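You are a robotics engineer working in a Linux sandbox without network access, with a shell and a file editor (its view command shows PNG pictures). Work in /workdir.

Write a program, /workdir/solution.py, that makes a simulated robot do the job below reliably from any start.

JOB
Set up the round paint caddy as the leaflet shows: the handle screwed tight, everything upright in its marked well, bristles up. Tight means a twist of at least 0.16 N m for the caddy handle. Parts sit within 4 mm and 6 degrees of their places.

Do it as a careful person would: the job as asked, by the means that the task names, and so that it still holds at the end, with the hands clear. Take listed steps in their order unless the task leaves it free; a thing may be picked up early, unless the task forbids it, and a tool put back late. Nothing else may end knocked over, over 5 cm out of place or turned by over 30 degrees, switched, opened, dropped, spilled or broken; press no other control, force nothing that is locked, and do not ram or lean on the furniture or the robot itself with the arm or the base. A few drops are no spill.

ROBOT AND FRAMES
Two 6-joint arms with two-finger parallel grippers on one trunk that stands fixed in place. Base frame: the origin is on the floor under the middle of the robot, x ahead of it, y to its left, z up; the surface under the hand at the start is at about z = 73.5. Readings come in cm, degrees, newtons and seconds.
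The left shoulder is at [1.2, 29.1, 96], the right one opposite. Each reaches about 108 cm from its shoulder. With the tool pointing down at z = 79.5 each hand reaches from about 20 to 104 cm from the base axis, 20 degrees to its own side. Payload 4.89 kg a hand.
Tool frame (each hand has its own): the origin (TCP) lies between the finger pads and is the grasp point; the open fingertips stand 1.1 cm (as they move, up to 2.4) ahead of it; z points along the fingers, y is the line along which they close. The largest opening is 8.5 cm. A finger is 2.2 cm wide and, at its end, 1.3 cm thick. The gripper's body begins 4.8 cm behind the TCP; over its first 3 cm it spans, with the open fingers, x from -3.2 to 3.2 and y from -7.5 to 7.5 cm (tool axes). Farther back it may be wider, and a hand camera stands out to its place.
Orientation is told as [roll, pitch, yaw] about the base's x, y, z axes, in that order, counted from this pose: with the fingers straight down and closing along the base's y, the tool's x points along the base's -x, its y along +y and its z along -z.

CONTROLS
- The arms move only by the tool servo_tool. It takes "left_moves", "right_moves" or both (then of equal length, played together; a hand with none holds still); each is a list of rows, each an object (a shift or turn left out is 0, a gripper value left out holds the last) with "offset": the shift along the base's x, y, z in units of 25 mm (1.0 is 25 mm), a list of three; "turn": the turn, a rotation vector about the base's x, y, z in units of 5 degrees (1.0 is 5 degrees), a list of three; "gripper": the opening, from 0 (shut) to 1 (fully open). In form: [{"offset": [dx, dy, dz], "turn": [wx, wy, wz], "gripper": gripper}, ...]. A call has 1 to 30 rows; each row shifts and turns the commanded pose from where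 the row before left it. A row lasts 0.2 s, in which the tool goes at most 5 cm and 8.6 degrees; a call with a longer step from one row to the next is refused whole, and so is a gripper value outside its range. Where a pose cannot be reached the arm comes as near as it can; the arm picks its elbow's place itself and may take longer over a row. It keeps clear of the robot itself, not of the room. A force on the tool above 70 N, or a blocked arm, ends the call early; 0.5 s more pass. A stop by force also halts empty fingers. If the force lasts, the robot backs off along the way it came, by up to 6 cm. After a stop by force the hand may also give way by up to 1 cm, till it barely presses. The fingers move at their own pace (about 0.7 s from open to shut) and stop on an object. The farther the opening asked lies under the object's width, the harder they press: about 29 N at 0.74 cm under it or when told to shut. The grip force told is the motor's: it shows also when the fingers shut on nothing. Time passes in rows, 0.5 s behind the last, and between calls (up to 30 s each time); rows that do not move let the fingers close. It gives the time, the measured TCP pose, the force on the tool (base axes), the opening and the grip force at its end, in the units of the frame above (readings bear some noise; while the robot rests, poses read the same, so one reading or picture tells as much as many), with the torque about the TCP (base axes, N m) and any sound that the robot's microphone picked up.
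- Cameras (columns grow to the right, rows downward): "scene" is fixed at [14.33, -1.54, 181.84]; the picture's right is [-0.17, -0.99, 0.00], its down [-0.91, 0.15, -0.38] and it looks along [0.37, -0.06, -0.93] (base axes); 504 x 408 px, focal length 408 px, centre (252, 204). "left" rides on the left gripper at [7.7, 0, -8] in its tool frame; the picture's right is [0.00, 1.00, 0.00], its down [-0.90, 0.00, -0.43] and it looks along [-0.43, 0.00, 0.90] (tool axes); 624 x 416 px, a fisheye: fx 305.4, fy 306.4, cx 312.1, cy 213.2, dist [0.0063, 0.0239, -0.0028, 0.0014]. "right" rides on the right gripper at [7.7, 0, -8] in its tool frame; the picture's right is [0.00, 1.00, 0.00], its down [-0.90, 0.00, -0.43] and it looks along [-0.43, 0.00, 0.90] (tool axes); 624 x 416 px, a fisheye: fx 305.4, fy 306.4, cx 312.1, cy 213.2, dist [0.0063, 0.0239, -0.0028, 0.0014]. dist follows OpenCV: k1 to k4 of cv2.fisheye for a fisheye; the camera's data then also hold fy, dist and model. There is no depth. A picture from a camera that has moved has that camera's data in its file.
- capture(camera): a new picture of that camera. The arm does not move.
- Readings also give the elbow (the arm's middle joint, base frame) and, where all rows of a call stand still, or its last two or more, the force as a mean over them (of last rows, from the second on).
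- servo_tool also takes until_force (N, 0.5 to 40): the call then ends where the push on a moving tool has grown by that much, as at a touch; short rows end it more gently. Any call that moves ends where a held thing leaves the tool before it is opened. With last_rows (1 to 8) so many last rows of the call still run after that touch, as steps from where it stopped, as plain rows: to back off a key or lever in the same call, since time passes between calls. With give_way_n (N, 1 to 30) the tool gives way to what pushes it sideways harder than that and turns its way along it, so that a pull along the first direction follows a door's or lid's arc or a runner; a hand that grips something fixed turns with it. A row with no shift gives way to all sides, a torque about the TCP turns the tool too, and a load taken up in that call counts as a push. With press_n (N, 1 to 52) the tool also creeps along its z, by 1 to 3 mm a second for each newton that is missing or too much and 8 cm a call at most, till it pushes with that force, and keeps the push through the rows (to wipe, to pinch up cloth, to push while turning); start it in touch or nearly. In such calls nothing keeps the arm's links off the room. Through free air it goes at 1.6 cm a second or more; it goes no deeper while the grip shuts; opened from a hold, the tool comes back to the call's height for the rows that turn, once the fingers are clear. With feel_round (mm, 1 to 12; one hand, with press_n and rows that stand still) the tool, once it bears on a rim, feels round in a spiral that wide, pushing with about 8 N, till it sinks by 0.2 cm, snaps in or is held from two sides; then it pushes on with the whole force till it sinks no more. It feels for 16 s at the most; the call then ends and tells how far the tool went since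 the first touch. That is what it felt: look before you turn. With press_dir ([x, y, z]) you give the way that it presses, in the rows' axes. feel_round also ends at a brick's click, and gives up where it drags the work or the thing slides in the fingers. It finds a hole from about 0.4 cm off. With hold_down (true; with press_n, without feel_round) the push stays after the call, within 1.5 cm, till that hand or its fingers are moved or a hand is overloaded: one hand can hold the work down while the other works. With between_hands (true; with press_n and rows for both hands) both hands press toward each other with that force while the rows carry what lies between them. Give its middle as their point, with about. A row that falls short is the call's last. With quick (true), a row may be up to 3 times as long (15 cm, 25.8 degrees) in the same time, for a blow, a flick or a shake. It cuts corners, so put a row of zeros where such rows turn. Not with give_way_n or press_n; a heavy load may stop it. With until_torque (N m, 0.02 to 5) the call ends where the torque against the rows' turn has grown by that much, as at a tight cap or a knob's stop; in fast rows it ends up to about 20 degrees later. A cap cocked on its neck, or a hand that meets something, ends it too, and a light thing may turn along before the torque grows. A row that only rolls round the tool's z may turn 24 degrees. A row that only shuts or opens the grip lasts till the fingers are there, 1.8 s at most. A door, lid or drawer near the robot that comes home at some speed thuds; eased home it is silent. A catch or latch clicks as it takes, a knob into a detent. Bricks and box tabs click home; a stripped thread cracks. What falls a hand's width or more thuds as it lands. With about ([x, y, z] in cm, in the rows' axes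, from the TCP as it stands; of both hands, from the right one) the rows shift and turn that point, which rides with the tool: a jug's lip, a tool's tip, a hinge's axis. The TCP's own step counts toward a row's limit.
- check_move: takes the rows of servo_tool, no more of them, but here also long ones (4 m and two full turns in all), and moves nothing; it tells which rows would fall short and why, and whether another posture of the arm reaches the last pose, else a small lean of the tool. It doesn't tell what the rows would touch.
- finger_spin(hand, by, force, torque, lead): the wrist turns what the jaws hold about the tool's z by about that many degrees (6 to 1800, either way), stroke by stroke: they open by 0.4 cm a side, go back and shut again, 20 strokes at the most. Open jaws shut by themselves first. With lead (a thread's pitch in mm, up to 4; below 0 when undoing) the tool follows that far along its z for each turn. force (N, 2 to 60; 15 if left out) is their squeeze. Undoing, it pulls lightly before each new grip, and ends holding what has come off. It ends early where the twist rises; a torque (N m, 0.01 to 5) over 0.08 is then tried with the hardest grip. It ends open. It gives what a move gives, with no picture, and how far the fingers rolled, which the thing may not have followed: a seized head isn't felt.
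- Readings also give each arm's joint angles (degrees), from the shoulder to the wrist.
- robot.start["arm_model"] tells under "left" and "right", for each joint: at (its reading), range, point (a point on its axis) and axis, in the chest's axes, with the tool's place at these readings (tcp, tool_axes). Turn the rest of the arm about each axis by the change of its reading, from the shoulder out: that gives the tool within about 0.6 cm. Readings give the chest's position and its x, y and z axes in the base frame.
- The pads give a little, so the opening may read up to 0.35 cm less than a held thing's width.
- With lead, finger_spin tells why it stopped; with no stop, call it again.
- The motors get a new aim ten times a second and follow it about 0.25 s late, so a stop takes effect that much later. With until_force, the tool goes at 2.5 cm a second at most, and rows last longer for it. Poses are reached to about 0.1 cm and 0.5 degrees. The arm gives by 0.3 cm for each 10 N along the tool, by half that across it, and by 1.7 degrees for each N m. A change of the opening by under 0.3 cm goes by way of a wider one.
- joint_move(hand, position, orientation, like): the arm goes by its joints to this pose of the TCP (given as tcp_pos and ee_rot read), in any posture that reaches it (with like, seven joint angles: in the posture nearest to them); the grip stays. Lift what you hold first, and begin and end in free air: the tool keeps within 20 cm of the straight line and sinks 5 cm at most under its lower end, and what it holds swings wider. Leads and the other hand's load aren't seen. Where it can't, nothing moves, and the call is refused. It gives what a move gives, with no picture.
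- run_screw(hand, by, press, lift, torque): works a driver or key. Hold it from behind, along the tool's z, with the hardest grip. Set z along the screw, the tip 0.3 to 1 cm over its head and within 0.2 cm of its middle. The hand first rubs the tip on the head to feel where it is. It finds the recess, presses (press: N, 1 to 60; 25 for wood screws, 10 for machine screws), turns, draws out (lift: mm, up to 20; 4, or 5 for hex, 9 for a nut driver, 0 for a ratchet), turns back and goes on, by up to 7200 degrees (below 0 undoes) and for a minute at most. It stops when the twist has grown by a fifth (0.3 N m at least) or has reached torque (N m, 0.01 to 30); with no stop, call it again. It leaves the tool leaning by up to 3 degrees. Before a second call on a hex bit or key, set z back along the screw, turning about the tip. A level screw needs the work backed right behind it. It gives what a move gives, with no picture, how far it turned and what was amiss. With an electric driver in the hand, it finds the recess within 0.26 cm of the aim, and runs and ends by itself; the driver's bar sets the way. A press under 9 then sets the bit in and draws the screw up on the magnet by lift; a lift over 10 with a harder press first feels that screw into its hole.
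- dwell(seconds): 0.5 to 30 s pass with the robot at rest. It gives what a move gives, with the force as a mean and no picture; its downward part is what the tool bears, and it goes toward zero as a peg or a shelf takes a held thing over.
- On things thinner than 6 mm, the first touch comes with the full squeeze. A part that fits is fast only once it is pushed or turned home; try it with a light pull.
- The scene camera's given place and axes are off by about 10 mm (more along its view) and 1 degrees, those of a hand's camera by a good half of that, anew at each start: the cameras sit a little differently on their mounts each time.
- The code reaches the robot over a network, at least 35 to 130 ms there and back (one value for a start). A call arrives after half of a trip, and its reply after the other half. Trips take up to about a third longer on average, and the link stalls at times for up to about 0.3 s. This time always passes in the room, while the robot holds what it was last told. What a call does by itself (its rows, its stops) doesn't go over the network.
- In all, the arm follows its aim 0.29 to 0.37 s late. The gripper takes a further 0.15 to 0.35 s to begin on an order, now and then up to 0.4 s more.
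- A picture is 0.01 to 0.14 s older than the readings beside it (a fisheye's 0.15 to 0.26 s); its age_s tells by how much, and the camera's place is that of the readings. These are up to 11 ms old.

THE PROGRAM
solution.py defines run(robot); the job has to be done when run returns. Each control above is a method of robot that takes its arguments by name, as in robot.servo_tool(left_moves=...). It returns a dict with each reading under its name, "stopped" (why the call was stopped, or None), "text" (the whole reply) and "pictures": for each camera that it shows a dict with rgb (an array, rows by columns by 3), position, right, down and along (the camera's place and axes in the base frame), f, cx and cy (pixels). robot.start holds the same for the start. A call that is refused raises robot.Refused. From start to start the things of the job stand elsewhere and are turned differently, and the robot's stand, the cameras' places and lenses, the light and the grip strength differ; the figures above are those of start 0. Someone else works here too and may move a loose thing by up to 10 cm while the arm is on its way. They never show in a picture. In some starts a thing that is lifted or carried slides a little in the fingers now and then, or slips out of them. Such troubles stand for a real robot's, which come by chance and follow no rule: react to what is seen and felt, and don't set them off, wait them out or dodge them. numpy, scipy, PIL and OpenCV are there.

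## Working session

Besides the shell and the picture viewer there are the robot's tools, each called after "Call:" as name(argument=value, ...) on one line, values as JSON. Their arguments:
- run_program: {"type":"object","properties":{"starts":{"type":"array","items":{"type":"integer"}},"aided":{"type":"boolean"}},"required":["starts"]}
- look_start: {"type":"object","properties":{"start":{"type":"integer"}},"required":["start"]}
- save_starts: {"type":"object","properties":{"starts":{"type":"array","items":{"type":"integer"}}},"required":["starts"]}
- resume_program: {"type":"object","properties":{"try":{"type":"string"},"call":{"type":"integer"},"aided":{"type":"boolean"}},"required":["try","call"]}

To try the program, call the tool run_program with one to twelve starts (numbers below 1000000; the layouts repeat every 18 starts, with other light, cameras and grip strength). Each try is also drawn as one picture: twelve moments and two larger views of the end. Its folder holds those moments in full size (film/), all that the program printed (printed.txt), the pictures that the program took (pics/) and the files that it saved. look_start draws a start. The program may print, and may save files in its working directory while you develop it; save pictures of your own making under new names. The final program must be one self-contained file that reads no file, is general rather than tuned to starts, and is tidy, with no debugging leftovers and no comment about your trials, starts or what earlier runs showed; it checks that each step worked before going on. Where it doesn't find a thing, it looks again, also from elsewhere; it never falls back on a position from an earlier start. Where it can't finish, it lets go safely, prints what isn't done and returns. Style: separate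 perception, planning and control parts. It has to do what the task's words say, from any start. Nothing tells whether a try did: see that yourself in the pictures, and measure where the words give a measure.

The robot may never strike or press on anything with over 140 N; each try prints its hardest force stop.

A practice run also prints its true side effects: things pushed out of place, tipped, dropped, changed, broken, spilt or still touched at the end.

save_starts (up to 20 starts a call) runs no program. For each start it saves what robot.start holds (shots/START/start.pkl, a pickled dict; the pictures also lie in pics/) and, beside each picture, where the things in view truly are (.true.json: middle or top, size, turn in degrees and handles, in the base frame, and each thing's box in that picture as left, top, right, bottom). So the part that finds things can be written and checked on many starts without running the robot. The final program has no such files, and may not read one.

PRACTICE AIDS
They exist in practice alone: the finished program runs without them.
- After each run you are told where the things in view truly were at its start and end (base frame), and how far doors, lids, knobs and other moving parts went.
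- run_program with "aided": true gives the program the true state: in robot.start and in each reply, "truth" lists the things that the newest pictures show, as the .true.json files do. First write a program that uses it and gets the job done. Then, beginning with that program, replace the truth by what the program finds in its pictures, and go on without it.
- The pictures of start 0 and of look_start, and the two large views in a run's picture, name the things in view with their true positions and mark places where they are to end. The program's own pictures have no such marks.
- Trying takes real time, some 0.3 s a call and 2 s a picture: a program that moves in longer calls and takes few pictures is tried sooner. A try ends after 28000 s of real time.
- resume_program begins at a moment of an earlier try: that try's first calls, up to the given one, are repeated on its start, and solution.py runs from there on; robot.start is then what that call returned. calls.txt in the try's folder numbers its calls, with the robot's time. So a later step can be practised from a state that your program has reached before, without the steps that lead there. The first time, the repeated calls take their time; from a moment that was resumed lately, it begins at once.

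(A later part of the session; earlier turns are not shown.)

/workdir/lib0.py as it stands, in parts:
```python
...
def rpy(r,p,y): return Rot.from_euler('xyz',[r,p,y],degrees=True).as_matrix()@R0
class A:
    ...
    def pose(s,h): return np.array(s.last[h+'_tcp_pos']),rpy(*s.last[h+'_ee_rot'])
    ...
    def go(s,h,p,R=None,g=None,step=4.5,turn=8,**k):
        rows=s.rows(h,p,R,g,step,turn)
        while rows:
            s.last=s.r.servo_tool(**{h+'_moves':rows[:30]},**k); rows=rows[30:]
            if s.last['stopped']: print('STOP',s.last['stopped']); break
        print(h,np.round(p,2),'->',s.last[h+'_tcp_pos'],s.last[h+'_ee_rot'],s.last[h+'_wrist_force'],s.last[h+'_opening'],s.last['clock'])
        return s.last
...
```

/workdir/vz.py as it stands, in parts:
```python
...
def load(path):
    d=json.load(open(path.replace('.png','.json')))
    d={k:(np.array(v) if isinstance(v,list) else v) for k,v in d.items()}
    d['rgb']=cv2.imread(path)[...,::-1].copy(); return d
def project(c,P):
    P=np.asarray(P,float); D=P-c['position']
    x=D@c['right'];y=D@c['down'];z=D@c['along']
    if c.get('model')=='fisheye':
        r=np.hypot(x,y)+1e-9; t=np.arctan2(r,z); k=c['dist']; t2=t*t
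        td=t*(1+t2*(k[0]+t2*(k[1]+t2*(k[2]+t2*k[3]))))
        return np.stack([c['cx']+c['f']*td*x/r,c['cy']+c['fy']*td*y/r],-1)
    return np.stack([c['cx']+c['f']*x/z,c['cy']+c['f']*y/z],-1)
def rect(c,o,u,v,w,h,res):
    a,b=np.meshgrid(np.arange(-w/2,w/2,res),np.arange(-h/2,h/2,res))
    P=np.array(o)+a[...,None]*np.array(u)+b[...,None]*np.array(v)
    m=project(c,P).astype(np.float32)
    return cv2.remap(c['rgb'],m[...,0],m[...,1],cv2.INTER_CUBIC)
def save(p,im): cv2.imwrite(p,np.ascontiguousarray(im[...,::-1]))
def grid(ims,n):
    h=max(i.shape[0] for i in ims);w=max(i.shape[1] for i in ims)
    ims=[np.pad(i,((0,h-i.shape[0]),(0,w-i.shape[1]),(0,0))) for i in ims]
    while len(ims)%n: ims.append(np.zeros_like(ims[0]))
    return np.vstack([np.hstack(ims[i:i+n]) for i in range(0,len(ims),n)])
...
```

Call:
run_program(starts=[0,1,10,11], aided=true)

```text
start 0: the program ran to its end; ended at 64 s after 65 calls; force stops 0; side effects: none; picture: runs/004_start0/film.png
truly, at the start (base frame, cm): round paint caddy middle [58.5, -6.0, 76.3], turned -90.0 degrees; sealed base coat jar middle [43.1, -26.6, 77.2], turned 142.0 degrees; sealed silver glitter bottle middle [52.8, 27.6, 79.3], turned -42.0 degrees; sealed gold glitter bottle middle [50.8, -46.4, 79.3], turned 131.0 degrees; sealed silver metallic bottle middle [50.5, -24.3, 78.6], turned -87.0 degrees; sealed gold metallic bottle middle [53.1, 11.4, 78.6], turned 113.0 degrees; sealed pearl metallic bottle middle [51.5, 18.2, 78.6], turned 6.0 degrees; sealed flake pot middle [49.0, 40.1, 76.8], turned -11.0 degrees; blue mixing beaker middle [44.5, 18.8, 76.3], turned -174.0 degrees; fine detail brush middle [72.1, -29.3, 75.1], turned 10.0 degrees; narrow chip brush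 middle [67.7, -30.1, 75.1], turned 10.0 degrees; wide chip brush middle [61.0, -31.3, 75.1], turned 10.0 degrees; caddy handle middle [61.5, -44.3, 79.1], turned -122.0 degrees; little moon picture middle [69.5, -56.5, 79.8], turned -90.0 degrees; brass knob middle [55.0, -54.5, 74.4], turned 90.0 degrees; brass knob middle [48.0, -54.5, 74.4], turned 90.0 degrees
truly, at the end (base frame, cm): round paint caddy middle [58.5, -6.0, 76.3], turned -90.0 degrees; sealed base coat jar middle [43.1, -26.6, 77.2], turned 142.0 degrees; sealed silver glitter bottle middle [52.8, 27.6, 79.3], turned -42.0 degrees; sealed gold glitter bottle middle [50.8, -46.4, 79.3], turned 131.0 degrees; sealed silver metallic bottle middle [50.5, -24.3, 78.6], turned -87.0 degrees; sealed gold metallic bottle middle [53.1, 11.4, 78.6], turned 113.0 degrees; sealed pearl metallic bottle middle [51.5, 18.2, 78.6], turned 6.0 degrees; sealed flake pot middle [49.0, 40.1, 76.8], turned -11.0 degrees; blue mixing beaker middle [44.5, 18.8, 76.3], turned -174.0 degrees; fine detail brush middle [72.1, -29.3, 75.1], turned 10.0 degrees; narrow chip brush middle [67.7, -30.1, 75.1], turned 10.0 degrees; wide chip brush middle [61.0, -31.3, 75.1], turned 10.0 degrees; caddy handle middle [61.5, -44.3, 79.1], turned -122.0 degrees; brush rest middle [65.5, -29.4, 74.3], turned -80.0 degrees; brass knob middle [48.0, -54.5, 74.4], turned 90.0 degrees; brass knob middle [55.0, -54.5, 74.4], turned 90.0 degrees
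 152.2] [ 65.13 -10.78 102.18]
left [57.2 -3.  88. ] -> [58.46, -7.16, 94.06] [-0.3, 0.3, 152.2] [-0.5, 0.1, 0.3] 8.51 28.2
  snap [58.46, -7.16, 94.06] [-0.3, 0.3, 152.2] [ 65.13 -10.78 102.17]
left [53.5 -6.  95. ] -> [58.33, -7.25, 94.06] [-0.7, 0.2, 151.8] [0.1, -0.3, 0.9] 8.51 30.3
   dwell [58.34, -7.24, 94.07] [-0.7, 0.2, 151.8]
   dwell [58.34, -7.24, 94.07] [-0.7, 0.2, 151.8]
left [53.5 -6.  95. ] -> [58.23, -7.32, 94.07] [-0.7, 0.2, 151.8] [-0.5, 0.7, -0.1] 8.51 33.4
   dwell [58.23, -7.31, 94.06] [-0.7, 0.2, 151.8]
   dwell [58.23, -7.31, 94.06] [-0.7, 0.2, 151.8]
left [53.5 -6.  95. ] -> [58.2, -7.42, 94.06] [-0.7, 0.2, 151.8] [1.2, -0.3, -0.1] 8.51 36.4
   dwell [58.21, -7.42, 94.06] [-0.7, 0.2, 151.8]
   dwell [58.21, -7.42, 94.06] [-0.7, 0.2, 151.8]
left [53.5 -6.  95. ] -> [58.11, -7.41, 94.06] [-1.1, 0.0, 151.8] [-0.1, -0.1, -0.1] 8.51 39.5
   dwell [58.11, -7.42, 94.06] [-1.1, 0.0, 151.8]
   dwell [58.1, -7.42, 94.06] [-1.1, 0.0, 151.8]
left [ 50  45 108] -> [58.02, -7.39, 94.09] [-1.1, 0.0, 151.8] [0.7, -0.3, -0.7] 8.51 42.6
right [ 43.47 -48.   107.36] -> [43.48, -48.12, 107.48] [0.1, 4.7, 0.0] [0.1, 1.0, -0.4] 8.53 43.7
  snap [43.5, -48.09, 107.5] [0.0, 4.9, 0.0] [ 36.52 -48.02 116.02]
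right [ 45.47 -28.   107.36] -> [45.49, -27.83, 107.24] [-0.2, 5.0, 0.0] [1.1, 0.3, 0.3] 8.53 46.5
  snap [45.47, -27.79, 107.23] [0.1, 4.9, 0.0] [ 38.44 -27.76 115.76]
right [ 59.54 -28.   105.32] -> [59.5, -27.94, 105.27] [-0.2, 27.9, -0.1] [0.5, -0.3, -0.1] 8.53 49.3
  snap [59.47, -27.97, 105.28] [-0.1, 27.9, -0.1] [ 56.39 -27.93 115.88]
right [54.2 -6.  98. ] -> [57.1, -17.89, 101.51] [0.9, 14.9, -0.9] [4.0, -24.2, -4.5] 8.11 51.9
  snap [57.03, -17.8, 101.38] [0.4, 15.0, -0.9] [ 51.64 -17.72 111.02]
right [60.   -6.   89.85] -> [57.0, -17.77, 101.33] [0.2, 15.0, -0.8] [3.1, -20.7, -9.4] 8.11 54.0
  snap [57.0, -17.77, 101.33] [0.2, 15.0, -0.8] [ 51.62 -17.67 110.96]
right [58.5 -9.3 94. ] -> [57.0, -17.75, 101.33] [0.1, 15.0, -0.8] [3.6, -19.3, -8.2] 8.16 56.1
  snap [57.0, -17.75, 101.33] [0.1, 15.0, -0.8] [ 51.62 -17.64 110.96]
right [58.5 -2.7 94. ] -> [57.0, -17.74, 101.33] [0.1, 15.0, -0.8] [3.6, -19.6, -9.5] 8.16 58.2
  snap [57.0, -17.74, 101.33] [0.1, 15.0, -0.8] [ 51.62 -17.64 110.95]
right [57.2 -9.  88. ] -> [57.0, -17.74, 101.33] [0.1, 15.0, -0.8] [3.2, -19.4, -8.7] 8.16 60.2
  snap [57.0, -17.74, 101.32] [0.1, 15.0, -0.8] [ 51.62 -17.63 110.95]
right [ 50 -45 108] -> [49.94, -44.4, 108.39] [-0.1, -0.5, 0.7] [0.0, -0.6, 0.6] 8.52 63.5

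start 1: the program ran to its end; ended at 83 s after 65 calls; force stops 0; side effects: none; picture: runs/004_start1/film.png
truly, at the start (base frame, cm): round paint caddy middle [70.0, 10.1, 76.3], turned -92.0 degrees; sealed base coat jar middle [57.9, -11.2, 77.2], turned 10.0 degrees; sealed silver glitter bottle middle [57.5, 33.5, 79.3], turned 127.0 degrees; sealed gold glitter bottle middle [59.0, -21.6, 79.3], turned -149.0 degrees; sealed silver metallic bottle middle [65.4, -31.7, 78.6], turned 179.0 degrees; sealed gold metallic bottle middle [65.0, 47.3, 78.6], turned 63.0 degrees; sealed pearl metallic bottle middle [57.5, 41.2, 78.6], turned -107.0 degrees; sealed flake pot middle [68.6, 32.1, 76.8], turned -98.0 degrees; blue mixing beaker middle [65.3, 57.5, 76.3], turned -167.0 degrees; fine detail brush middle [85.6, -14.6, 75.1], turned -2.0 degrees; narrow chip brush middle [81.1, -14.4, 75.1], turned -2.0 degrees; wide chip brush middle [74.3, -14.1, 75.1], turned -2.0 degrees; caddy handle middle [64.8, -14.9, 79.1], turned 82.0 degrees; leaflet middle [83.1, 48.2, 86.8], turned -90.0 degrees; little moon picture middle [79.5, -41.5, 79.8], turned -90.0 degrees; brass knob middle [65.0, -39.5, 74.4], turned 90.0 degrees
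truly, at the end (base frame, cm): round paint caddy middle [70.0, 10.1, 76.3], turned -92.0 degrees; sealed base coat jar middle [57.9, -11.2, 77.2], turned 10.0 degrees; sealed silver glitter bottle middle [57.5, 33.5, 79.3], turned 127.0 degrees; sealed gold glitter bottle middle [59.0, -21.6, 79.3], turned -149.0 degrees; sealed silver metallic bottle middle [65.4, -31.7, 78.6], turned 179.0 degrees; sealed gold metallic bottle middle [65.0, 47.3, 78.6], turned 63.0 degrees; sealed pearl metallic bottle middle [57.5, 41.2, 78.6], turned -107.0 degrees; sealed flake pot middle [68.6, 32.1, 76.8], turned -98.0 degrees; blue mixing beaker middle [65.3, 57.5, 76.3], turned -167.0 degrees; fine detail brush middle [85.6, -14.6, 75.1], turned -2.0 degrees; narrow chip brush middle [81.1, -14.4, 75.1], turned -2.0 degrees; wide chip brush middle [74.3, -14.1, 75.1], turned -2.0 degrees; caddy handle middle [64.8, -14.9, 79.1], turned 82.0 degrees; brass knob middle [58.0, -39.5, 74.4], turned 90.0 degrees; easel mast middle [64.0, -45.5, 74.2], turned -90.0 degrees; easel mast middle [64.0, -50.5, 74.2], turned -90.0 degrees
 [-0.1, 0.6, -0.1] 8.49 28.7
  snap [69.99, 6.83, 94.01] [0.3, -0.1, 89.7] [ 69.9   -0.91 102.03]
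left [68.7 13.1 88. ] -> [68.76, 13.01, 88.07] [-0.1, 0.1, 0.1] [0.0, -0.1, 0.0] 8.49 33.1
  snap [68.76, 13.01, 88.07] [0.0, 0.1, 0.1] [61.03 12.99 96.17]
left [65.  10.1 95. ] -> [64.8, 10.09, 95.04] [-0.1, -0.1, 0.2] [0.6, -0.2, 0.7] 8.49 35.5
   dwell [64.82, 10.09, 95.04] [-0.1, 0.0, 0.2]
   dwell [64.82, 10.09, 95.05] [-0.1, 0.0, 0.2]
left [65.  10.1 95. ] -> [65.04, 10.1, 94.97] [-0.1, 0.0, -0.3] [0.1, -0.1, -0.1] 8.49 38.6
   dwell [65.03, 10.08, 95.0] [-0.1, 0.0, -0.3]
   dwell [65.03, 10.08, 95.0] [-0.1, 0.0, -0.3]
left [65.  10.1 95. ] -> [65.09, 10.14, 95.01] [-0.1, 0.0, 0.2] [1.3, -0.4, -0.4] 8.49 41.8
   dwell [65.09, 10.14, 95.02] [-0.1, 0.0, 0.2]
   dwell [65.09, 10.14, 95.01] [-0.1, 0.0, 0.2]
left [65.  10.1 95. ] -> [64.96, 10.17, 94.91] [-0.1, 0.0, 0.2] [0.8, -0.5, -0.5] 8.49 44.9
   dwell [64.96, 10.17, 94.91] [-0.1, 0.0, 0.2]
   dwell [64.96, 10.18, 94.91] [-0.1, 0.0, 0.2]
left [ 50  45 108] -> [49.96, 45.14, 107.91] [0.0, -0.5, -0.4] [-0.1, 0.2, 0.9] 8.49 49.7
right [ 54.97 -31.9  107.36] -> [55.13, -31.87, 107.28] [-0.1, 5.1, 0.0] [0.0, -0.1, -0.5] 8.52 51.4
  snap [55.13, -31.9, 107.29] [0.0, 5.0, 0.0] [ 48.14 -31.86 115.81]
right [ 56.97 -11.9  107.36] -> [56.76, -12.0, 107.31] [-0.2, 5.1, -0.1] [0.4, 0.3, 0.2] 8.52 54.4
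  snap [56.74, -12.01, 107.33] [0.0, 5.0, -0.1] [ 49.71 -11.96 115.86]
right [ 71.04 -11.9  105.32] -> [71.12, -11.86, 105.3] [0.2, 27.8, 0.2] [-0.2, 0.3, 0.0] 8.52 57.1
  snap [71.15, -11.9, 105.3] [0.2, 28.0, 0.1] [ 68.06 -11.9  115.87]
right [65.7 10.1 98. ] -> [65.72, 10.06, 97.95] [-0.5, 0.1, 0.1] [0.2, -0.3, 0.3] 8.52 60.3
  snap [65.69, 10.1, 97.95] [-0.4, 0.1, 0.1] [ 57.98  10.2  105.87]
right [71.5  10.1  89.85] -> [71.28, 10.02, 89.84] [0.5, 19.6, -0.1] [0.5, -1.1, -0.8] 8.52 63.1
  snap [71.23, 10.01, 89.86] [0.4, 19.7, 0.0] [66.62 10.01 99.85]
right [70.   6.8 94. ] -> [70.27, 6.89, 94.21] [0.1, 0.3, 89.8] [-0.6, 1.3, 0.8] 8.52 67.4
  snap [70.27, 6.9, 94.22] [0.1, 0.3, 89.7] [ 70.19  -0.72 102.16]
right [70.  13.4 94. ] -> [70.14, 13.24, 93.97] [-0.5, -0.1, -89.6] [-0.8, 0.6, -0.5] 8.52 74.0
  snap [70.14, 13.24, 93.97] [-0.5, -0.1, -89.5] [ 70.11  21.04 101.86]
right [68.7  7.1 88. ] -> [68.65, 7.07, 87.9] [0.3, 0.2, -0.3] [-0.4, -0.2, -0.7] 8.52 78.4
  snap [68.63, 7.08, 87.88] [0.2, 0.3, -0.4] [60.94  7.14 95.79]
right [ 50 -45 108] -> [49.99, -44.66, 108.14] [0.2, -0.3, 0.2] [0.8, -0.3, 0.5] 8.52 83.1

start 10: the program ran to its end; ended at 82 s after 65 calls; force stops 0; side effects: none; picture: runs/004_start10/film.png
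truly, at the start (base frame, cm): round paint caddy middle [65.6, 4.5, 76.3], turned 6.0 degrees; sealed base coat jar middle [49.2, -30.7, 77.2], turned 92.0 degrees; sealed silver glitter bottle middle [53.7, 48.8, 79.3], turned 103.0 degrees; sealed gold glitter bottle middle [56.4, -35.1, 79.3], turned 6.0 degrees; sealed silver metallic bottle middle [61.4, -24.8, 78.6], turned 109.0 degrees; sealed gold metallic bottle middle [49.2, 25.9, 78.6], turned 180.0 degrees; sealed pearl metallic bottle middle [56.2, 38.4, 78.6], turned -172.0 degrees; sealed flake pot middle [48.8, 40.9, 76.8], turned 155.0 degrees; blue mixing beaker middle [62.2, 31.7, 76.3], turned -102.0 degrees; fine detail brush middle [82.2, -20.1, 75.1], turned 4.0 degrees; narrow chip brush middle [77.7, -20.5, 75.1], turned 4.0 degrees; wide chip brush middle [70.9, -21.0, 75.1], turned 4.0 degrees; caddy handle middle [56.6, -14.2, 79.1], turned 54.0 degrees; leaflet middle [79.2, 42.3, 86.8], turned -90.0 degrees; little moon picture middle [74.5, -46.5, 79.8], turned -90.0 degrees; brass knob middle [60.0, -44.5, 74.4], turned 90.0 degrees
truly, at the end (base frame, cm): round paint caddy middle [65.6, 4.5, 76.3], turned 6.0 degrees; sealed base coat jar middle [49.2, -30.7, 77.2], turned 92.0 degrees; sealed silver glitter bottle middle [53.7, 48.8, 79.3], turned 103.0 degrees; sealed gold glitter bottle middle [56.4, -35.1, 79.3], turned 6.0 degrees; sealed silver metallic bottle middle [61.4, -24.8, 78.6], turned 109.0 degrees; sealed gold metallic bottle middle [49.2, 25.9, 78.6], turned 180.0 degrees; sealed pearl metallic bottle middle [56.2, 38.4, 78.6], turned -172.0 degrees; sealed flake pot middle [48.8, 40.9, 76.8], turned 155.0 degrees; blue mixing beaker middle [62.2, 31.7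, 76.3], turned -102.0 degrees; fine detail brush middle [82.2, -20.1, 75.1], turned 4.0 degrees; narrow chip brush middle [77.7, -20.5, 75.1], turned 4.0 degrees; wide chip brush middle [70.9, -21.0, 75.1], turned 4.0 degrees; caddy handle middle [56.6, -14.2, 79.1], turned 54.0 degrees; brass knob middle [53.0, -44.5, 74.4], turned 90.0 degrees; easel mast middle [59.0, -50.5, 74.2], turned -90.0 degrees; brass knob middle [60.0, -44.5, 74.4], turned 90.0 degrees
93] [-0.2, 0.0, 89.8] [-0.4, 0.3, -0.8] 8.52 28.8
  snap [65.6, 1.24, 93.91] [-0.2, -0.1, 89.8] [ 65.53  -6.41 101.99]
left [64.3  7.5 88. ] -> [64.32, 7.47, 88.1] [0.0, 0.1, 0.2] [0.0, 0.1, 0.5] 8.52 33.2
  snap [64.31, 7.44, 88.09] [0.1, 0.1, 0.2] [56.62  7.45 96.17]
left [60.6  4.5 95. ] -> [60.54, 4.58, 94.96] [-0.3, -0.3, -0.2] [-0.7, -0.3, -0.6] 8.52 35.5
   dwell [60.53, 4.57, 94.96] [-0.3, -0.2, -0.2]
   dwell [60.53, 4.57, 94.96] [-0.3, -0.2, -0.2]
left [60.6  4.5 95. ] -> [60.6, 4.5, 94.96] [0.1, 0.2, 0.3] [-0.2, 0.6, -1.3] 8.52 38.7
   dwell [60.61, 4.49, 94.96] [0.1, 0.2, 0.3]
   dwell [60.61, 4.49, 94.96] [0.1, 0.2, 0.3]
left [60.6  4.5 95. ] -> [60.63, 4.49, 95.07] [0.0, -0.4, -0.1] [0.1, 0.2, -0.2] 8.52 41.8
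   dwell [60.64, 4.49, 95.05] [0.0, -0.3, 0.0]
   dwell [60.64, 4.49, 95.06] [0.0, -0.3, 0.0]
left [60.6  4.5 95. ] -> [60.55, 4.42, 94.97] [0.0, -0.3, 0.0] [-0.1, 0.0, -0.7] 8.52 44.9
   dwell [60.55, 4.42, 94.97] [0.0, -0.3, 0.0]
   dwell [60.55, 4.42, 94.97] [0.0, -0.3, 0.0]
left [ 50  45 108] -> [50.2, 45.05, 107.99] [-0.1, 0.1, 0.0] [0.5, 0.9, 0.6] 8.52 49.9
right [ 50.57 -37.5  107.36] -> [50.54, -37.49, 107.37] [-0.2, 4.9, 0.0] [0.1, 0.4, -0.3] 8.52 51.1
  snap [50.55, -37.53, 107.35] [0.0, 5.0, 0.0] [ 43.64 -37.52 115.89]
right [ 52.57 -17.5  107.36] -> [52.66, -17.34, 107.3] [-0.2, 5.0, 0.0] [0.3, 0.0, 1.2] 8.52 54.0
  snap [52.67, -17.38, 107.3] [0.0, 5.0, 0.0] [ 45.74 -17.38 115.83]
right [ 66.64 -17.5  105.32] -> [66.44, -17.62, 105.28] [0.0, 28.0, 0.1] [-0.5, -0.8, 0.4] 8.52 57.0
  snap [66.43, -17.62, 105.26] [0.0, 28.1, 0.0] [ 63.46 -17.6  115.83]
right [61.3  4.5 98. ] -> [61.41, 4.53, 98.17] [-0.3, 0.1, 0.2] [1.2, 0.1, 0.5] 8.52 60.1
  snap [61.39, 4.54, 98.16] [-0.2, 0.0, 0.2] [ 53.78   4.53 106.07]
right [67.1   4.5  89.85] -> [67.14, 4.49, 89.9] [0.0, 20.1, -0.1] [-0.2, 0.2, -0.8] 8.52 62.7
  snap [67.13, 4.5, 89.93] [0.0, 20.1, -0.1] [62.7   4.53 99.95]
right [65.6  1.2 94. ] -> [65.41, 1.36, 93.88] [0.2, -0.3, 89.7] [0.2, -0.9, -0.7] 8.52 67.0
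  snap [65.42, 1.36, 93.88] [0.2, -0.3, 89.6] [ 65.47  -6.39 101.73]
right [65.6  7.8 94. ] -> [65.71, 7.78, 94.09] [0.1, -0.1, -89.7] [0.6, 0.3, -0.6] 8.52 73.6
  snap [65.72, 7.76, 94.11] [0.1, -0.1, -89.6] [ 65.69  15.47 101.99]
right [64.3  1.5 88. ] -> [64.25, 1.53, 87.93] [0.1, 0.3, -0.2] [-0.5, 0.5, 0.8] 8.52 77.9
  snap [64.24, 1.53, 87.91] [0.0, 0.3, -0.3] [56.63  1.54 95.86]
right [ 50 -45 108] -> [49.91, -45.09, 108.03] [-0.1, -0.1, -0.2] [-0.3, 0.2, 0.4] 8.52 82.3

start 11: the program ran to its end; ended at 85 s after 65 calls; force stops 0; side effects: none; picture: runs/004_start11/film.png
truly, at the start (base frame, cm): round paint caddy middle [63.3, 4.1, 76.3], turned -178.0 degrees; sealed base coat jar middle [55.3, -22.9, 77.2], turned 4.0 degrees; sealed silver glitter bottle middle [41.1, 28.3, 79.3], turned -45.0 degrees; sealed gold glitter bottle middle [49.2, -30.3, 79.3], turned 176.0 degrees; sealed silver metallic bottle middle [55.1, -13.6, 78.6], turned -94.0 degrees; sealed gold metallic bottle middle [46.8, 39.0, 78.6], turned -66.0 degrees; sealed pearl metallic bottle middle [44.2, 3.4, 78.6], turned 172.0 degrees; sealed flake pot middle [59.5, 23.5, 76.8], turned -25.0 degrees; blue mixing beaker middle [50.1, 26.7, 76.3], turned -141.0 degrees; fine detail brush middle [75.2, -19.8, 75.1], turned 3.0 degrees; narrow chip brush middle [70.7, -20.0, 75.1], turned 3.0 degrees; wide chip brush middle [64.0, -20.3, 75.1], turned 3.0 degrees; caddy handle middle [46.8, -13.6, 79.1], turned 86.0 degrees; little moon picture middle [69.5, -46.5, 79.8], turned -90.0 degrees; picture holder middle [69.5, -46.5, 75.0], turned -90.0 degrees; brass knob middle [55.0, -44.5, 74.4], turned 90.0 degrees
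truly, at the end (base frame, cm): round paint caddy middle [63.3, 4.1, 76.3], turned -178.0 degrees; sealed base coat jar middle [55.3, -22.9, 77.2], turned 4.0 degrees; sealed silver glitter bottle middle [41.1, 28.3, 79.3], turned -45.0 degrees; sealed gold glitter bottle middle [49.2, -30.3, 79.3], turned 176.0 degrees; sealed silver metallic bottle middle [55.1, -13.6, 78.6], turned -94.0 degrees; sealed gold metallic bottle middle [46.8, 39.0, 78.6], turned -66.0 degrees; sealed pearl metallic bottle middle [44.2, 3.4, 78.6], turned 172.0 degrees; sealed flake pot middle [59.5, 23.5, 76.8], turned -25.0 degrees; blue mixing beaker middle [50.1, 26.7, 76.3], turned -141.0 degrees; fine detail brush middle [75.2, -19.8, 75.1], turned 3.0 degrees; narrow chip brush middle [70.7, -20.0, 75.1], turned 3.0 degrees; wide chip brush middle [64.0, -20.3, 75.1], turned 3.0 degrees; caddy handle middle [46.8, -13.6, 79.1], turned 86.0 degrees; brass knob middle [48.0, -44.5, 74.4], turned 90.0 degrees; brass knob middle [55.0, -44.5, 74.4], turned 90.0 degrees; little moon picture middle [69.5, -46.5, 79.8], turned -90.0 degrees
35, 0.76, 93.98] [0.3, 0.0, 89.9] [0.5, 0.4, 0.1] 8.52 29.6
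  snap [63.35, 0.76, 93.99] [0.2, 0.0, 89.7] [ 63.3   -6.86 102.05]
left [62.   7.1 88. ] -> [62.0, 7.14, 88.06] [-0.3, 0.1, 0.5] [0.0, -1.3, -0.2] 8.52 34.0
  snap [61.99, 7.14, 88.05] [-0.3, 0.1, 0.6] [54.29  7.13 96.11]
left [58.3  4.1 95. ] -> [58.03, 4.09, 95.24] [0.2, -0.3, 0.0] [-1.1, 0.1, -0.1] 8.52 36.5
   dwell [58.05, 4.08, 95.25] [0.2, -0.2, 0.0]
   dwell [58.05, 4.08, 95.25] [0.2, -0.2, 0.0]
left [58.3  4.1 95. ] -> [58.33, 4.1, 94.96] [0.2, -0.2, 0.0] [-0.6, 0.1, 1.6] 8.52 39.8
   dwell [58.32, 4.1, 94.95] [0.2, -0.2, 0.0]
   dwell [58.32, 4.1, 94.95] [0.2, -0.2, 0.0]
left [58.3  4.1 95. ] -> [58.27, 4.15, 94.93] [-0.2, 0.1, 0.0] [0.5, 0.2, 0.2] 8.52 43.0
   dwell [58.27, 4.15, 94.94] [-0.2, 0.1, 0.0]
   dwell [58.27, 4.15, 94.94] [-0.2, 0.1, 0.0]
left [58.3  4.1 95. ] -> [58.42, 3.98, 95.07] [-0.2, 0.1, 0.0] [0.0, 0.4, 0.2] 8.52 46.3
   dwell [58.42, 3.99, 95.06] [-0.2, 0.1, 0.0]
   dwell [58.42, 3.99, 95.06] [-0.2, 0.1, 0.0]
left [ 50  45 108] -> [50.21, 45.32, 107.81] [0.0, 0.0, -0.1] [0.1, 0.4, -0.4] 8.52 51.4
right [ 48.27 -37.9  107.36] -> [48.23, -37.88, 107.38] [-0.2, 5.0, 0.0] [-0.1, 0.2, -0.3] 8.53 52.6
  snap [48.23, -37.87, 107.4] [-0.1, 5.0, 0.1] [ 41.32 -37.87 115.99]
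right [ 50.27 -17.9  107.36] -> [50.41, -17.9, 107.65] [-0.3, 5.1, 0.1] [0.4, 0.1, 0.0] 8.53 55.6
  snap [50.41, -17.92, 107.65] [-0.1, 5.0, 0.1] [ 43.47 -17.91 116.23]
right [ 64.34 -17.9  105.32] -> [64.27, -18.15, 105.38] [-0.1, 27.8, -0.3] [0.1, 0.3, 0.1] 8.53 58.5
  snap [64.28, -18.18, 105.33] [-0.1, 27.9, -0.3] [ 61.25 -18.16 115.92]
right [59.   4.1 98. ] -> [58.87, 4.13, 98.3] [-0.1, 0.3, 0.0] [0.0, -0.4, 0.5] 8.53 61.7
  snap [58.86, 4.15, 98.34] [0.0, 0.3, 0.0] [ 51.23   4.15 106.33]
right [64.8   4.1  89.85] -> [64.89, 3.65, 89.8] [0.1, 19.9, 0.2] [-0.6, -0.8, 0.6] 8.53 64.4
  snap [64.87, 3.64, 89.77] [0.1, 19.9, 0.2] [60.41  3.62 99.87]
right [63.3  0.8 94. ] -> [63.15, 1.19, 93.79] [0.0, 0.1, 89.9] [0.1, -0.1, 0.0] 8.53 68.8
  snap [63.17, 1.21, 93.79] [-0.1, 0.1, 89.8] [ 63.16  -6.45 101.74]
right [63.3  7.4 94. ] -> [63.39, 7.46, 93.93] [0.3, -0.3, -90.3] [0.2, 0.7, -0.1] 8.53 75.6
  snap [63.4, 7.45, 93.94] [0.3, -0.3, -90.2] [ 63.42  15.24 101.82]
right [62.   1.1 88. ] -> [62.02, 1.08, 88.11] [0.1, 0.0, 0.0] [0.1, 0.6, -0.5] 8.53 80.0
  snap [62.01, 1.09, 88.1] [0.1, 0.0, -0.1] [54.35  1.08 96.01]
right [ 50 -45 108] -> [49.91, -44.62, 108.06] [0.1, 0.0, 0.4] [-0.3, 0.7, 0.4] 8.53 84.5
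```

```bash
cd /workdir; cat > ba.py <<'E'
import pickle,numpy as np,cv2
from scipy.optimize import least_squares
from scipy.spatial.transform import Rotation as Rot
from scipy import ndimage as ndi
from vz import *
np.set_printoptions(precision=3,suppress=True,linewidth=150)
# caddy frame: u along yaw
W=np.array([[9.5,177,2.95],[9.5,210,1.87],[9.5,240,1.87],[9.5,270,1.87],[9.5,300,1.87],[9.5,330,1.87],[9.5,2,2.3],[9.5,37,2.6],[9.5,73,0.48],[0,0,13.1]])
G=np.c_[W[:,0]*np.cos(np.radians(W[:,1])),W[:,0]*np.sin(np.radians(W[:,1])),W[:,2]]
S=np.array([[-6.4,7.0,0.88,0.48,43],[-1.4,9.4,0.88,0.48,9.]])
def cam(p,x):
    c=dict(p); M=np.array([p['right'],p['down'],p['along']]).T
    c['position']=p['position']+M@x[:3]; M=M@Rot.from_rotvec(np.radians(x[3:6])).as_matrix()
    c['right'],c['down'],c['along']=M.T; c['f']=p['f']*(1+x[6]/100); c['fy']=p['fy']*(1+x[6]/100); return c
def outline(G,S):
    P=[];N=[];I=[]
    for i,(x,y,r) in enumerate(G):
        a=np.linspace(0,2*np.pi,int(max(12,min(r*20,60))),endpoint=False); n=np.c_[np.cos(a),np.sin(a)] if 0 else None
        a=np.linspace(0,2*np.pi,12 if i==8 else 36,endpoint=False); n=np.c_[np.cos(a),np.sin(a)]
        P.append([x,y]+r*n);N.append(n if i<9 else -n);I+= [i]*len(a)
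    for j,(x,y,a,b,t) in enumerate(S):
        t=np.radians(t);e=np.array([np.cos(t),np.sin(t)]);f=np.array([-e[1],e[0]])
        for s in(-1,1):
            for k in(-.6,-.3,0,.3,.6): P.append([[x,y]+e*a*k+f*b*s]);N.append([f*s]);I.append(10+j)
            for k in(-.3,0,.3): P.append([[x,y]+e*a*s+f*b*k]);N.append([e*s]);I.append(10+j)
    return np.vstack(P),np.vstack(N),np.array(I)
def world(P,pose,z):
    a=np.radians(pose[2]);R=np.array([[np.cos(a),-np.sin(a)],[np.sin(a),np.cos(a)]])
    return np.c_[P@R.T+pose[:2],np.full(len(P),z)]
def measure(c,P,N,pose,z,rng):
    uv=project(c,world(P,pose,z)); T=np.c_[-N[:,1],N[:,0]]
    t=project(c,world(P+0.01*T,pose,z))-uv; n=np.c_[t[:,1],-t[:,0]]; n/=np.linalg.norm(n,axis=1)[:,None]
    n*=np.sign(((project(c,world(P+0.01*N,pose,z))-uv)*n).sum(1))[:,None]
    g=c['rgb'].astype(np.float32).mean(2)
    s=np.arange(-rng-2,rng+2.01,0.25); Q=uv[:,None]+s[None,:,None]*n[:,None]
    pr=ndi.map_coordinates(g,[Q[...,1],Q[...,0]],order=1,cval=0)
    d=ndi.gaussian_filter1d(pr,3,axis=1,order=1)*4
    k=8+np.argmax(d[:,8:-8],1); r=np.arange(len(k))
    off=0.5*(d[r,k-1]-d[r,k+1])/(d[r,k-1]-2*d[r,k]+d[r,k+1]-1e-9)
    ok=(d[r,k]>12)&(np.abs(off)<1)&(uv[:,0]>8)&(uv[:,0]<616)&(uv[:,1]>8)&(uv[:,1]<408)&(pr[r,np.minimum(k+8,len(s)-1)]>150)
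    return uv+n*(s[k]+0.25*np.clip(off,-1,1))[:,None],n,ok
if __name__=='__main__':
  D=[pickle.load(open(f'runs/004_start{s}/log.pkl','rb')) for s in(1,10,11)]
  poses=np.array([d['truth'][0]['centre'][:2]+[d['truth'][0]['yaw']] for d in D]); print(poses)
  X=np.zeros((len(D),2,7)); z=78.2
  pics=[(i,int(p['hand']=='right'),p) for i,d in enumerate(D) for p in d['pics'] if p['tag']=='calib' ]
  B=np.zeros(len(pics))
  def unpack(v): 
    o=0;out=[]
    for sh in (poses.shape,X.shape,(9,3),S.shape,(2,)):
        n=int(np.prod(sh));out.append(v[o:o+n].reshape(sh));o+=n
    return out
  for rng,geo in((14,0),(10,0),(7,1),(4,1),(3,1),(2,1)):
    P,N,I=outline(G,S)
    M=[measure(cam(p,X[i,h]),P,N,poses[i],z,rng) for i,h,p in pics]
    v0=np.r_[poses.ravel(),X.ravel(),G[:9].ravel(),S.ravel(),z,G[9,2]]
    def res(v,split=False):
        po,x,g,s,zz=unpack(v); P,N,I=outline(np.vstack([g,[0,0,zz[1]]]),s)
        r=[(((project(cam(p,x[i,h]),world(P,po[i],zz[0]))-m[0])*m[1]).sum(1))[m[2]] for (i,h,p),m in zip(pics,M)]
        if split:return r
        return np.concatenate(r+[x.ravel()*0.2,(po[:,2]-[d['truth'][0]['yaw'] for d in D])*1,(np.r_[g.ravel(),s.ravel()]-np.r_[G[:9].ravel(),S.ravel()])*(0.1 if geo else 30)])
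    v=least_squares(res,v0,loss='soft_l1' if rng>4 else 'cauchy',f_scale=0.5,max_nfev=15).x
    poses,X,g,S,zz=unpack(v);z=zz[0];G=np.vstack([g,[0,0,zz[1]]])
    print(rng,z,[round(float(np.median(np.abs(r))),2) for r in res(v,True)])
  print(poses);print(X);print(np.c_[G,np.hypot(G[:,0],G[:,1]),np.degrees(np.arctan2(G[:,1],G[:,0]))]);print(S,np.hypot(S[:,0],S[:,1]),np.degrees(np.arctan2(S[:,1],S[:,0])))
  pickle.dump((poses,X,G,S,z),open('ba.pkl','wb'))
E
time python3 ba.py
```

```text
[[  70.    10.1  -92. ]
 [  65.6    4.5    6. ]
 [  63.3    4.1 -178. ]]
14 77.8822472727709 [0.3, 0.43, 0.38, 0.43, 0.42, 0.43, 0.68, 0.39, 0.4, 0.56, 0.24, 0.36, 0.25, 0.45, 0.29, 0.78, 0.98, 0.85, 0.39, 0.94, 0.65, 0.86, 1.37, 0.45, 0.77, 0.3, 0.47, 0.5, 0.35, 0.45]
10 77.87372541130685 [0.2, 0.13, 0.23, 0.31, 0.14, 0.25, 0.18, 0.25, 0.36, 0.19, 0.19, 0.23, 0.21, 0.4, 0.14, 0.15, 0.31, 0.41, 0.14, 0.15, 0.19, 0.22, 0.19, 0.24, 0.13, 0.18, 0.2, 0.14, 0.28, 0.12]
7 77.8743053880585 [0.21, 0.13, 0.23, 0.31, 0.13, 0.26, 0.18, 0.25, 0.36, 0.19, 0.19, 0.23, 0.21, 0.4, 0.14, 0.15, 0.33, 0.41, 0.14, 0.16, 0.19, 0.23, 0.18, 0.24, 0.12, 0.18, 0.19, 0.14, 0.29, 0.12]
4 77.87522029713621 [0.2, 0.13, 0.22, 0.3, 0.13, 0.25, 0.18, 0.27, 0.38, 0.19, 0.19, 0.21, 0.2, 0.4, 0.15, 0.14, 0.28, 0.46, 0.14, 0.16, 0.19, 0.23, 0.18, 0.24, 0.11, 0.17, 0.2, 0.15, 0.3, 0.11]
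3 77.87524754717376 [0.2, 0.13, 0.22, 0.3, 0.13, 0.25, 0.18, 0.26, 0.38, 0.19, 0.19, 0.21, 0.2, 0.4, 0.15, 0.14, 0.28, 0.47, 0.14, 0.16, 0.19, 0.22, 0.18, 0.24, 0.11, 0.17, 0.19, 0.15, 0.3, 0.11]
2 77.87525905006848 [0.2, 0.13, 0.22, 0.3, 0.13, 0.25, 0.17, 0.27, 0.38, 0.18, 0.19, 0.21, 0.2, 0.4, 0.15, 0.14, 0.28, 0.47, 0.14, 0.16, 0.19, 0.22, 0.18, 0.24, 0.11, 0.17, 0.19, 0.15, 0.3, 0.11]
[[  69.925   10.159  -91.903]
 [  65.59     4.612    5.723]
 [  63.305    4.178 -177.871]]
[[[-0.013 -0.134  1.2   -0.46  -0.425 -0.138 -0.183]
  [ 0.287 -0.702 -0.154 -0.29  -0.495  0.809  0.313]]

 [[ 0.018  0.076  0.434  0.83  -0.203  0.221 -0.186]
  [-0.303 -0.469  0.499 -0.115 -0.692  0.327 -0.063]]

 [[-0.096 -0.822 -0.061  0.363  0.056  0.284 -0.245]
  [-0.163  0.217 -0.202 -0.439  0.279 -0.464 -0.066]]]
[[  -9.296    1.393    2.88     9.4    171.479]
 [  -8.341   -4.339    1.814    9.402 -152.514]
 [  -4.917   -8.013    1.812    9.402 -121.531]
 [  -0.088   -9.399    1.812    9.399  -90.537]
 [   4.765   -8.106    1.814    9.402  -59.55 ]
 [   8.259   -4.493    1.813    9.402  -28.544]
 [   9.375    0.729    2.273    9.403    4.444]
 [   7.051    6.221    2.547    9.403   41.421]
 [   2.685    9.009    0.45     9.401   73.402]
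 [   0.       0.      13.215    0.       0.   ]]
[[-6.34   6.937  0.84   0.44  42.66 ]
 [-1.374  9.302  0.842  0.441  8.455]] [9.398 9.403] [132.424  98.405]
real	0m23.194s
user	0m29.234s
sys	0m0.876s
```

```bash
cd /workdir; cat > t.py <<'E'
from ba import *
poses,X,G,S,z=pickle.load(open('ba.pkl','rb'))
d=pickle.load(open('runs/004_start1/log.pkl','rb'))
ims=[]
for p in d['pics']:
    if p['tag']=='survey': ims.append(p['rgb'][::-1,::-1])
save('v/a.png',grid(ims,3))
# sill: edge profiles along x, averaged over y
R=[cam(p,X[0,1]) for p in d['pics'] if p['hand']=='right']
rows=[]
for c in (R[1],R[2],R[3],R[7]):
    rows.append(rect(c,[100,-15,90],[1,0,0],[0,0,-1],50,40,0.1))
save('v/b.png',np.hstack(rows))
for c in (R[1],R[2],R[3],R[7]):
    ang=np.arange(-5,80,0.05)
    dd=np.c_[np.sin(np.radians(ang)),0*ang,-np.cos(np.radians(ang))]
    best=[]
    uv=project(c,c['position']+dd*30); g=ndi.map_coordinates(c['rgb'].astype(float).mean(2),[uv[:,1],uv[:,0]],order=1)
    e=ndi.gaussian_filter1d(g,4,order=1)*20
    k=[i for i in range(1,len(e)-1) if abs(e[i])>25 and abs(e[i])>=abs(e[i-1]) and abs(e[i])>abs(e[i+1])]
    print(c['position'],[(round(float(ang[i]),1),int(e[i])) for i in k])
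E
python3 t.py
```

```text
[ 48.999 -11.673 115.759] [(2.0, 226), (3.7, -25), (5.3, -25), (7.2, -41), (8.4, 56), (9.6, -101), (10.2, 108), (18.1, -96), (27.6, -180), (28.0, 113), (28.7, -38), (29.1, -34), (29.9, -40), (30.3, -38), (31.4, 243), (33.0, -72), (35.5, -34), (36.3, -61), (37.9, 258), (39.3, -170), (41.0, -41), (41.8, 163), (42.4, -162), (47.9, 42), (52.6, 123), (55.0, 125), (58.0, -505)]
[ 67.366 -11.615 116.056] [(5.0, -91), (5.6, 26), (6.2, 27), (7.1, -27), (7.9, -52), (8.7, 232), (10.9, -100), (16.4, -41), (17.0, -33), (17.8, 232), (19.8, -130), (22.4, -48), (23.0, -57), (23.9, 156), (24.6, -184), (32.1, -29), (33.3, 46), (35.1, -197)]
[ 57.28   10.484 105.706] [(-2.9, -27), (-1.1, 261), (3.0, -261), (9.4, 70), (10.3, 269), (11.0, -160), (11.6, -27), (12.0, 59), (12.4, -107), (13.0, 153), (13.5, -102), (14.0, 186), (14.6, -177), (15.0, 33), (16.4, 141), (24.0, -163), (25.3, 165), (37.8, -293), (38.9, 187), (40.2, -32), (40.8, 26), (42.8, -230), (50.2, 32), (57.1, 113), (60.5, 79), (61.6, -30), (63.0, -445)]
[60.242  7.432 95.632] [(2.6, -126), (3.2, -105), (4.7, 26), (6.1, 196), (9.8, -25), (10.4, 25), (12.8, -152), (13.7, 129), (14.1, -80), (14.6, 186), (15.4, -180), (15.9, 175), (16.9, 27), (43.7, -105), (44.3, 119), (45.7, -310), (46.9, 280), (51.8, -249), (58.2, 26), (62.8, -179)]
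```

View /workdir/v/a.png

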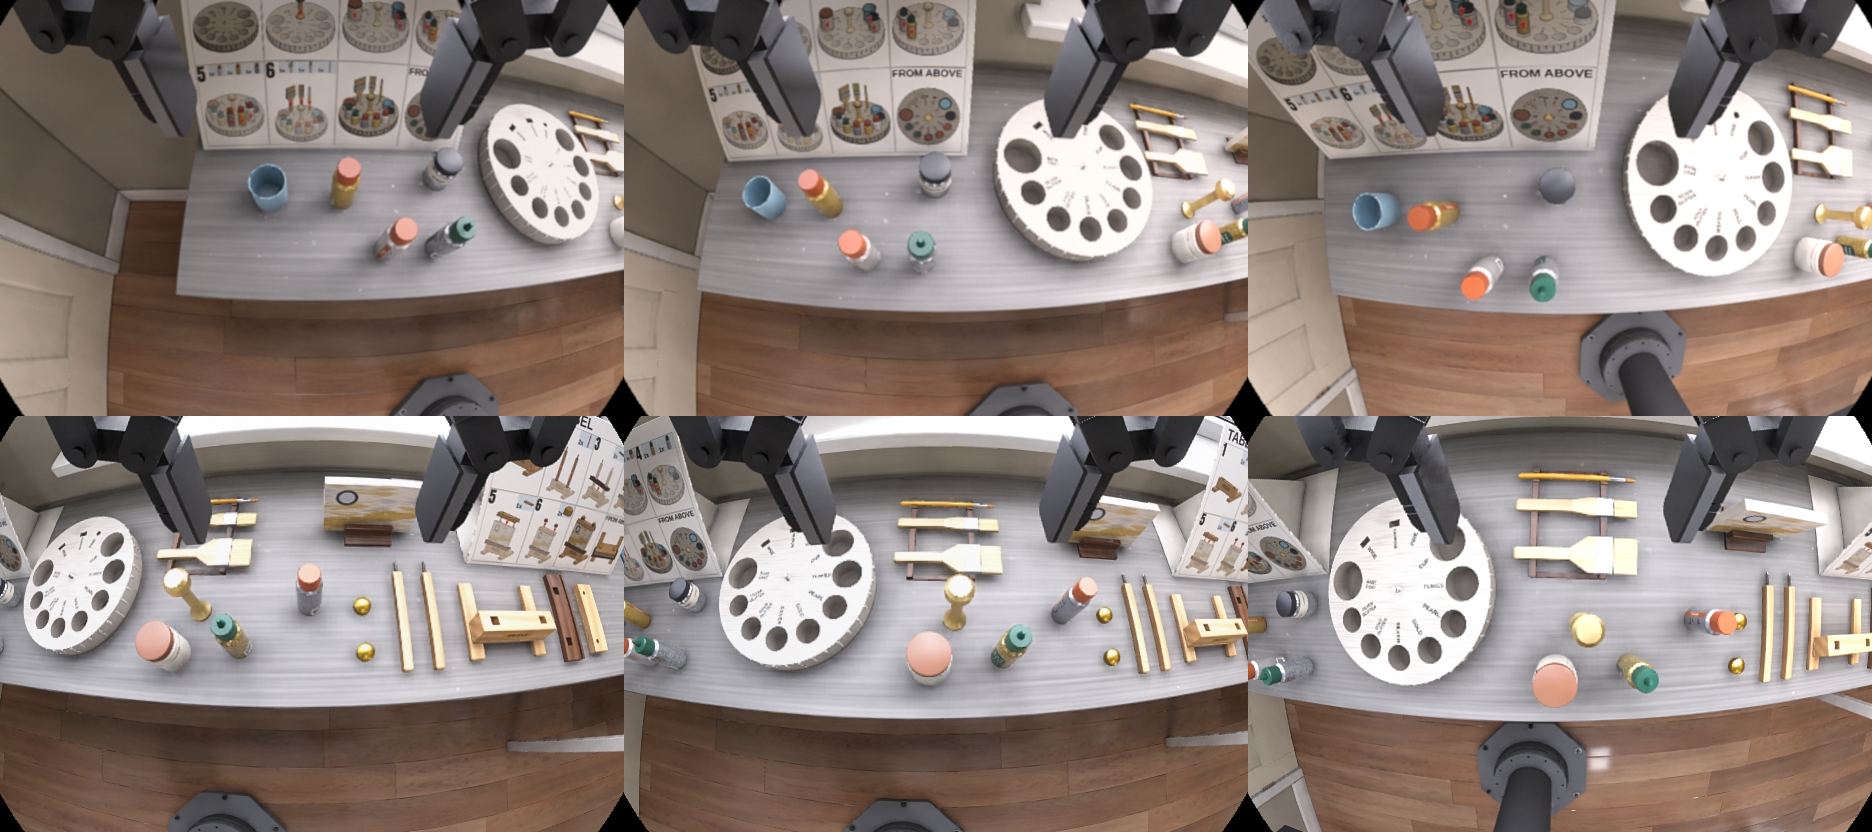

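```bash
cd /workdir
cat lib0.py > solution.py; cat >> solution.py <<'E'
import sys
def run(robot):
    out=sys.stdout; sys.stdout=open('log.txt','w')
    a=A(robot); h='left'
    a.go('right',[50,-45,108]); a.go(h,[65,20,98],rpy(0,0,0))
    def st(): return np.r_[a.last[h+'_tcp_pos'],a.last[h+'_ee_rot']]
    def test(name,off,n,turn=(0,0,0),rows=1,**k):
        print('##',name)
        for i in range(n):
            p=st()
            a.last=robot.servo_tool(left_moves=[{'offset':list(np.array(off)/2.5/rows),'turn':list(np.array(turn)/5/rows)}]*rows,**k)
            print(np.round(st()-p-np.r_[off,turn],2).tolist(),a.last['clock'])
    a.last=robot.dwell(seconds=1)
    test('zero',[0,0,0],4)
    test('x+.03',[.03,0,0],6); test('x-.03',[-.03,0,0],6)
    test('x+.1',[.1,0,0],4); test('y-.1',[0,-.1,0],4)
    test('z-1',[0,0,-1],5); test('z+1 5rows',[0,0,1],5,rows=5)
    test('z-1 uf',[0,0,-1],5,rows=3,until_force=5)
    test('z+5',[0,0,5],1,rows=3); test('z-5',[0,0,-5],1,rows=3);test('z+5',[0,0,5],1,rows=3); test('z-5',[0,0,-5],1,rows=3)
    test('pitch .3',[0,0,0],4,turn=(0,.3,0))
    print('## forces')
    for i in range(6):
        a.last=robot.dwell(seconds=0.5); print(a.last['left_wrist_force'],a.last['left_ft_torque'])
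    print(a.last['text'])
    sys.stdout.close(); sys.stdout=out
E
```

```text
(no output)
```

Call:
run_program(starts=[1])

```text
start 1: the program ran to its end; ended at 64 s after 56 calls; force stops 0; side effects: none; picture: runs/005_start1/film.png
truly, at the start (base frame, cm): round paint caddy middle [70.0, 10.1, 76.3], turned -92.0 degrees; sealed base coat jar middle [57.9, -11.2, 77.2], turned 10.0 degrees; sealed silver glitter bottle middle [57.5, 33.5, 79.3], turned 127.0 degrees; sealed gold glitter bottle middle [59.0, -21.6, 79.3], turned -149.0 degrees; sealed silver metallic bottle middle [65.4, -31.7, 78.6], turned 179.0 degrees; sealed gold metallic bottle middle [65.0, 47.3, 78.6], turned 63.0 degrees; sealed pearl metallic bottle middle [57.5, 41.2, 78.6], turned -107.0 degrees; sealed flake pot middle [68.6, 32.1, 76.8], turned -98.0 degrees; blue mixing beaker middle [65.3, 57.5, 76.3], turned -167.0 degrees; fine detail brush middle [85.6, -14.6, 75.1], turned -2.0 degrees; narrow chip brush middle [81.1, -14.4, 75.1], turned -2.0 degrees; wide chip brush middle [74.3, -14.1, 75.1], turned -2.0 degrees; caddy handle middle [64.8, -14.9, 79.1], turned 82.0 degrees; leaflet middle [83.1, 48.2, 86.8], turned -90.0 degrees; little moon picture middle [79.5, -41.5, 79.8], turned -90.0 degrees; brass knob middle [65.0, -39.5, 74.4], turned 90.0 degrees
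truly, at the end (base frame, cm): round paint caddy middle [70.0, 10.1, 76.3], turned -92.0 degrees; sealed base coat jar middle [57.9, -11.2, 77.2], turned 10.0 degrees; sealed silver glitter bottle middle [57.5, 33.5, 79.3], turned 127.0 degrees; sealed gold glitter bottle middle [59.0, -21.6, 79.3], turned -149.0 degrees; sealed silver metallic bottle middle [65.4, -31.7, 78.6], turned 179.0 degrees; sealed gold metallic bottle middle [65.0, 47.3, 78.6], turned 63.0 degrees; sealed pearl metallic bottle middle [57.5, 41.2, 78.6], turned -107.0 degrees; sealed flake pot middle [68.6, 32.1, 76.8], turned -98.0 degrees; blue mixing beaker middle [65.3, 57.5, 76.3], turned -167.0 degrees; fine detail brush middle [85.6, -14.6, 75.1], turned -2.0 degrees; narrow chip brush middle [81.1, -14.4, 75.1], turned -2.0 degrees; wide chip brush middle [74.3, -14.1, 75.1], turned -2.0 degrees; caddy handle middle [64.8, -14.9, 79.1], turned 82.0 degrees; leaflet middle [83.1, 48.2, 86.8], turned -90.0 degrees; brass knob middle [58.0, -39.5, 74.4], turned 90.0 degrees; easel mast middle [64.0, -45.5, 74.2], turned -90.0 degrees
```

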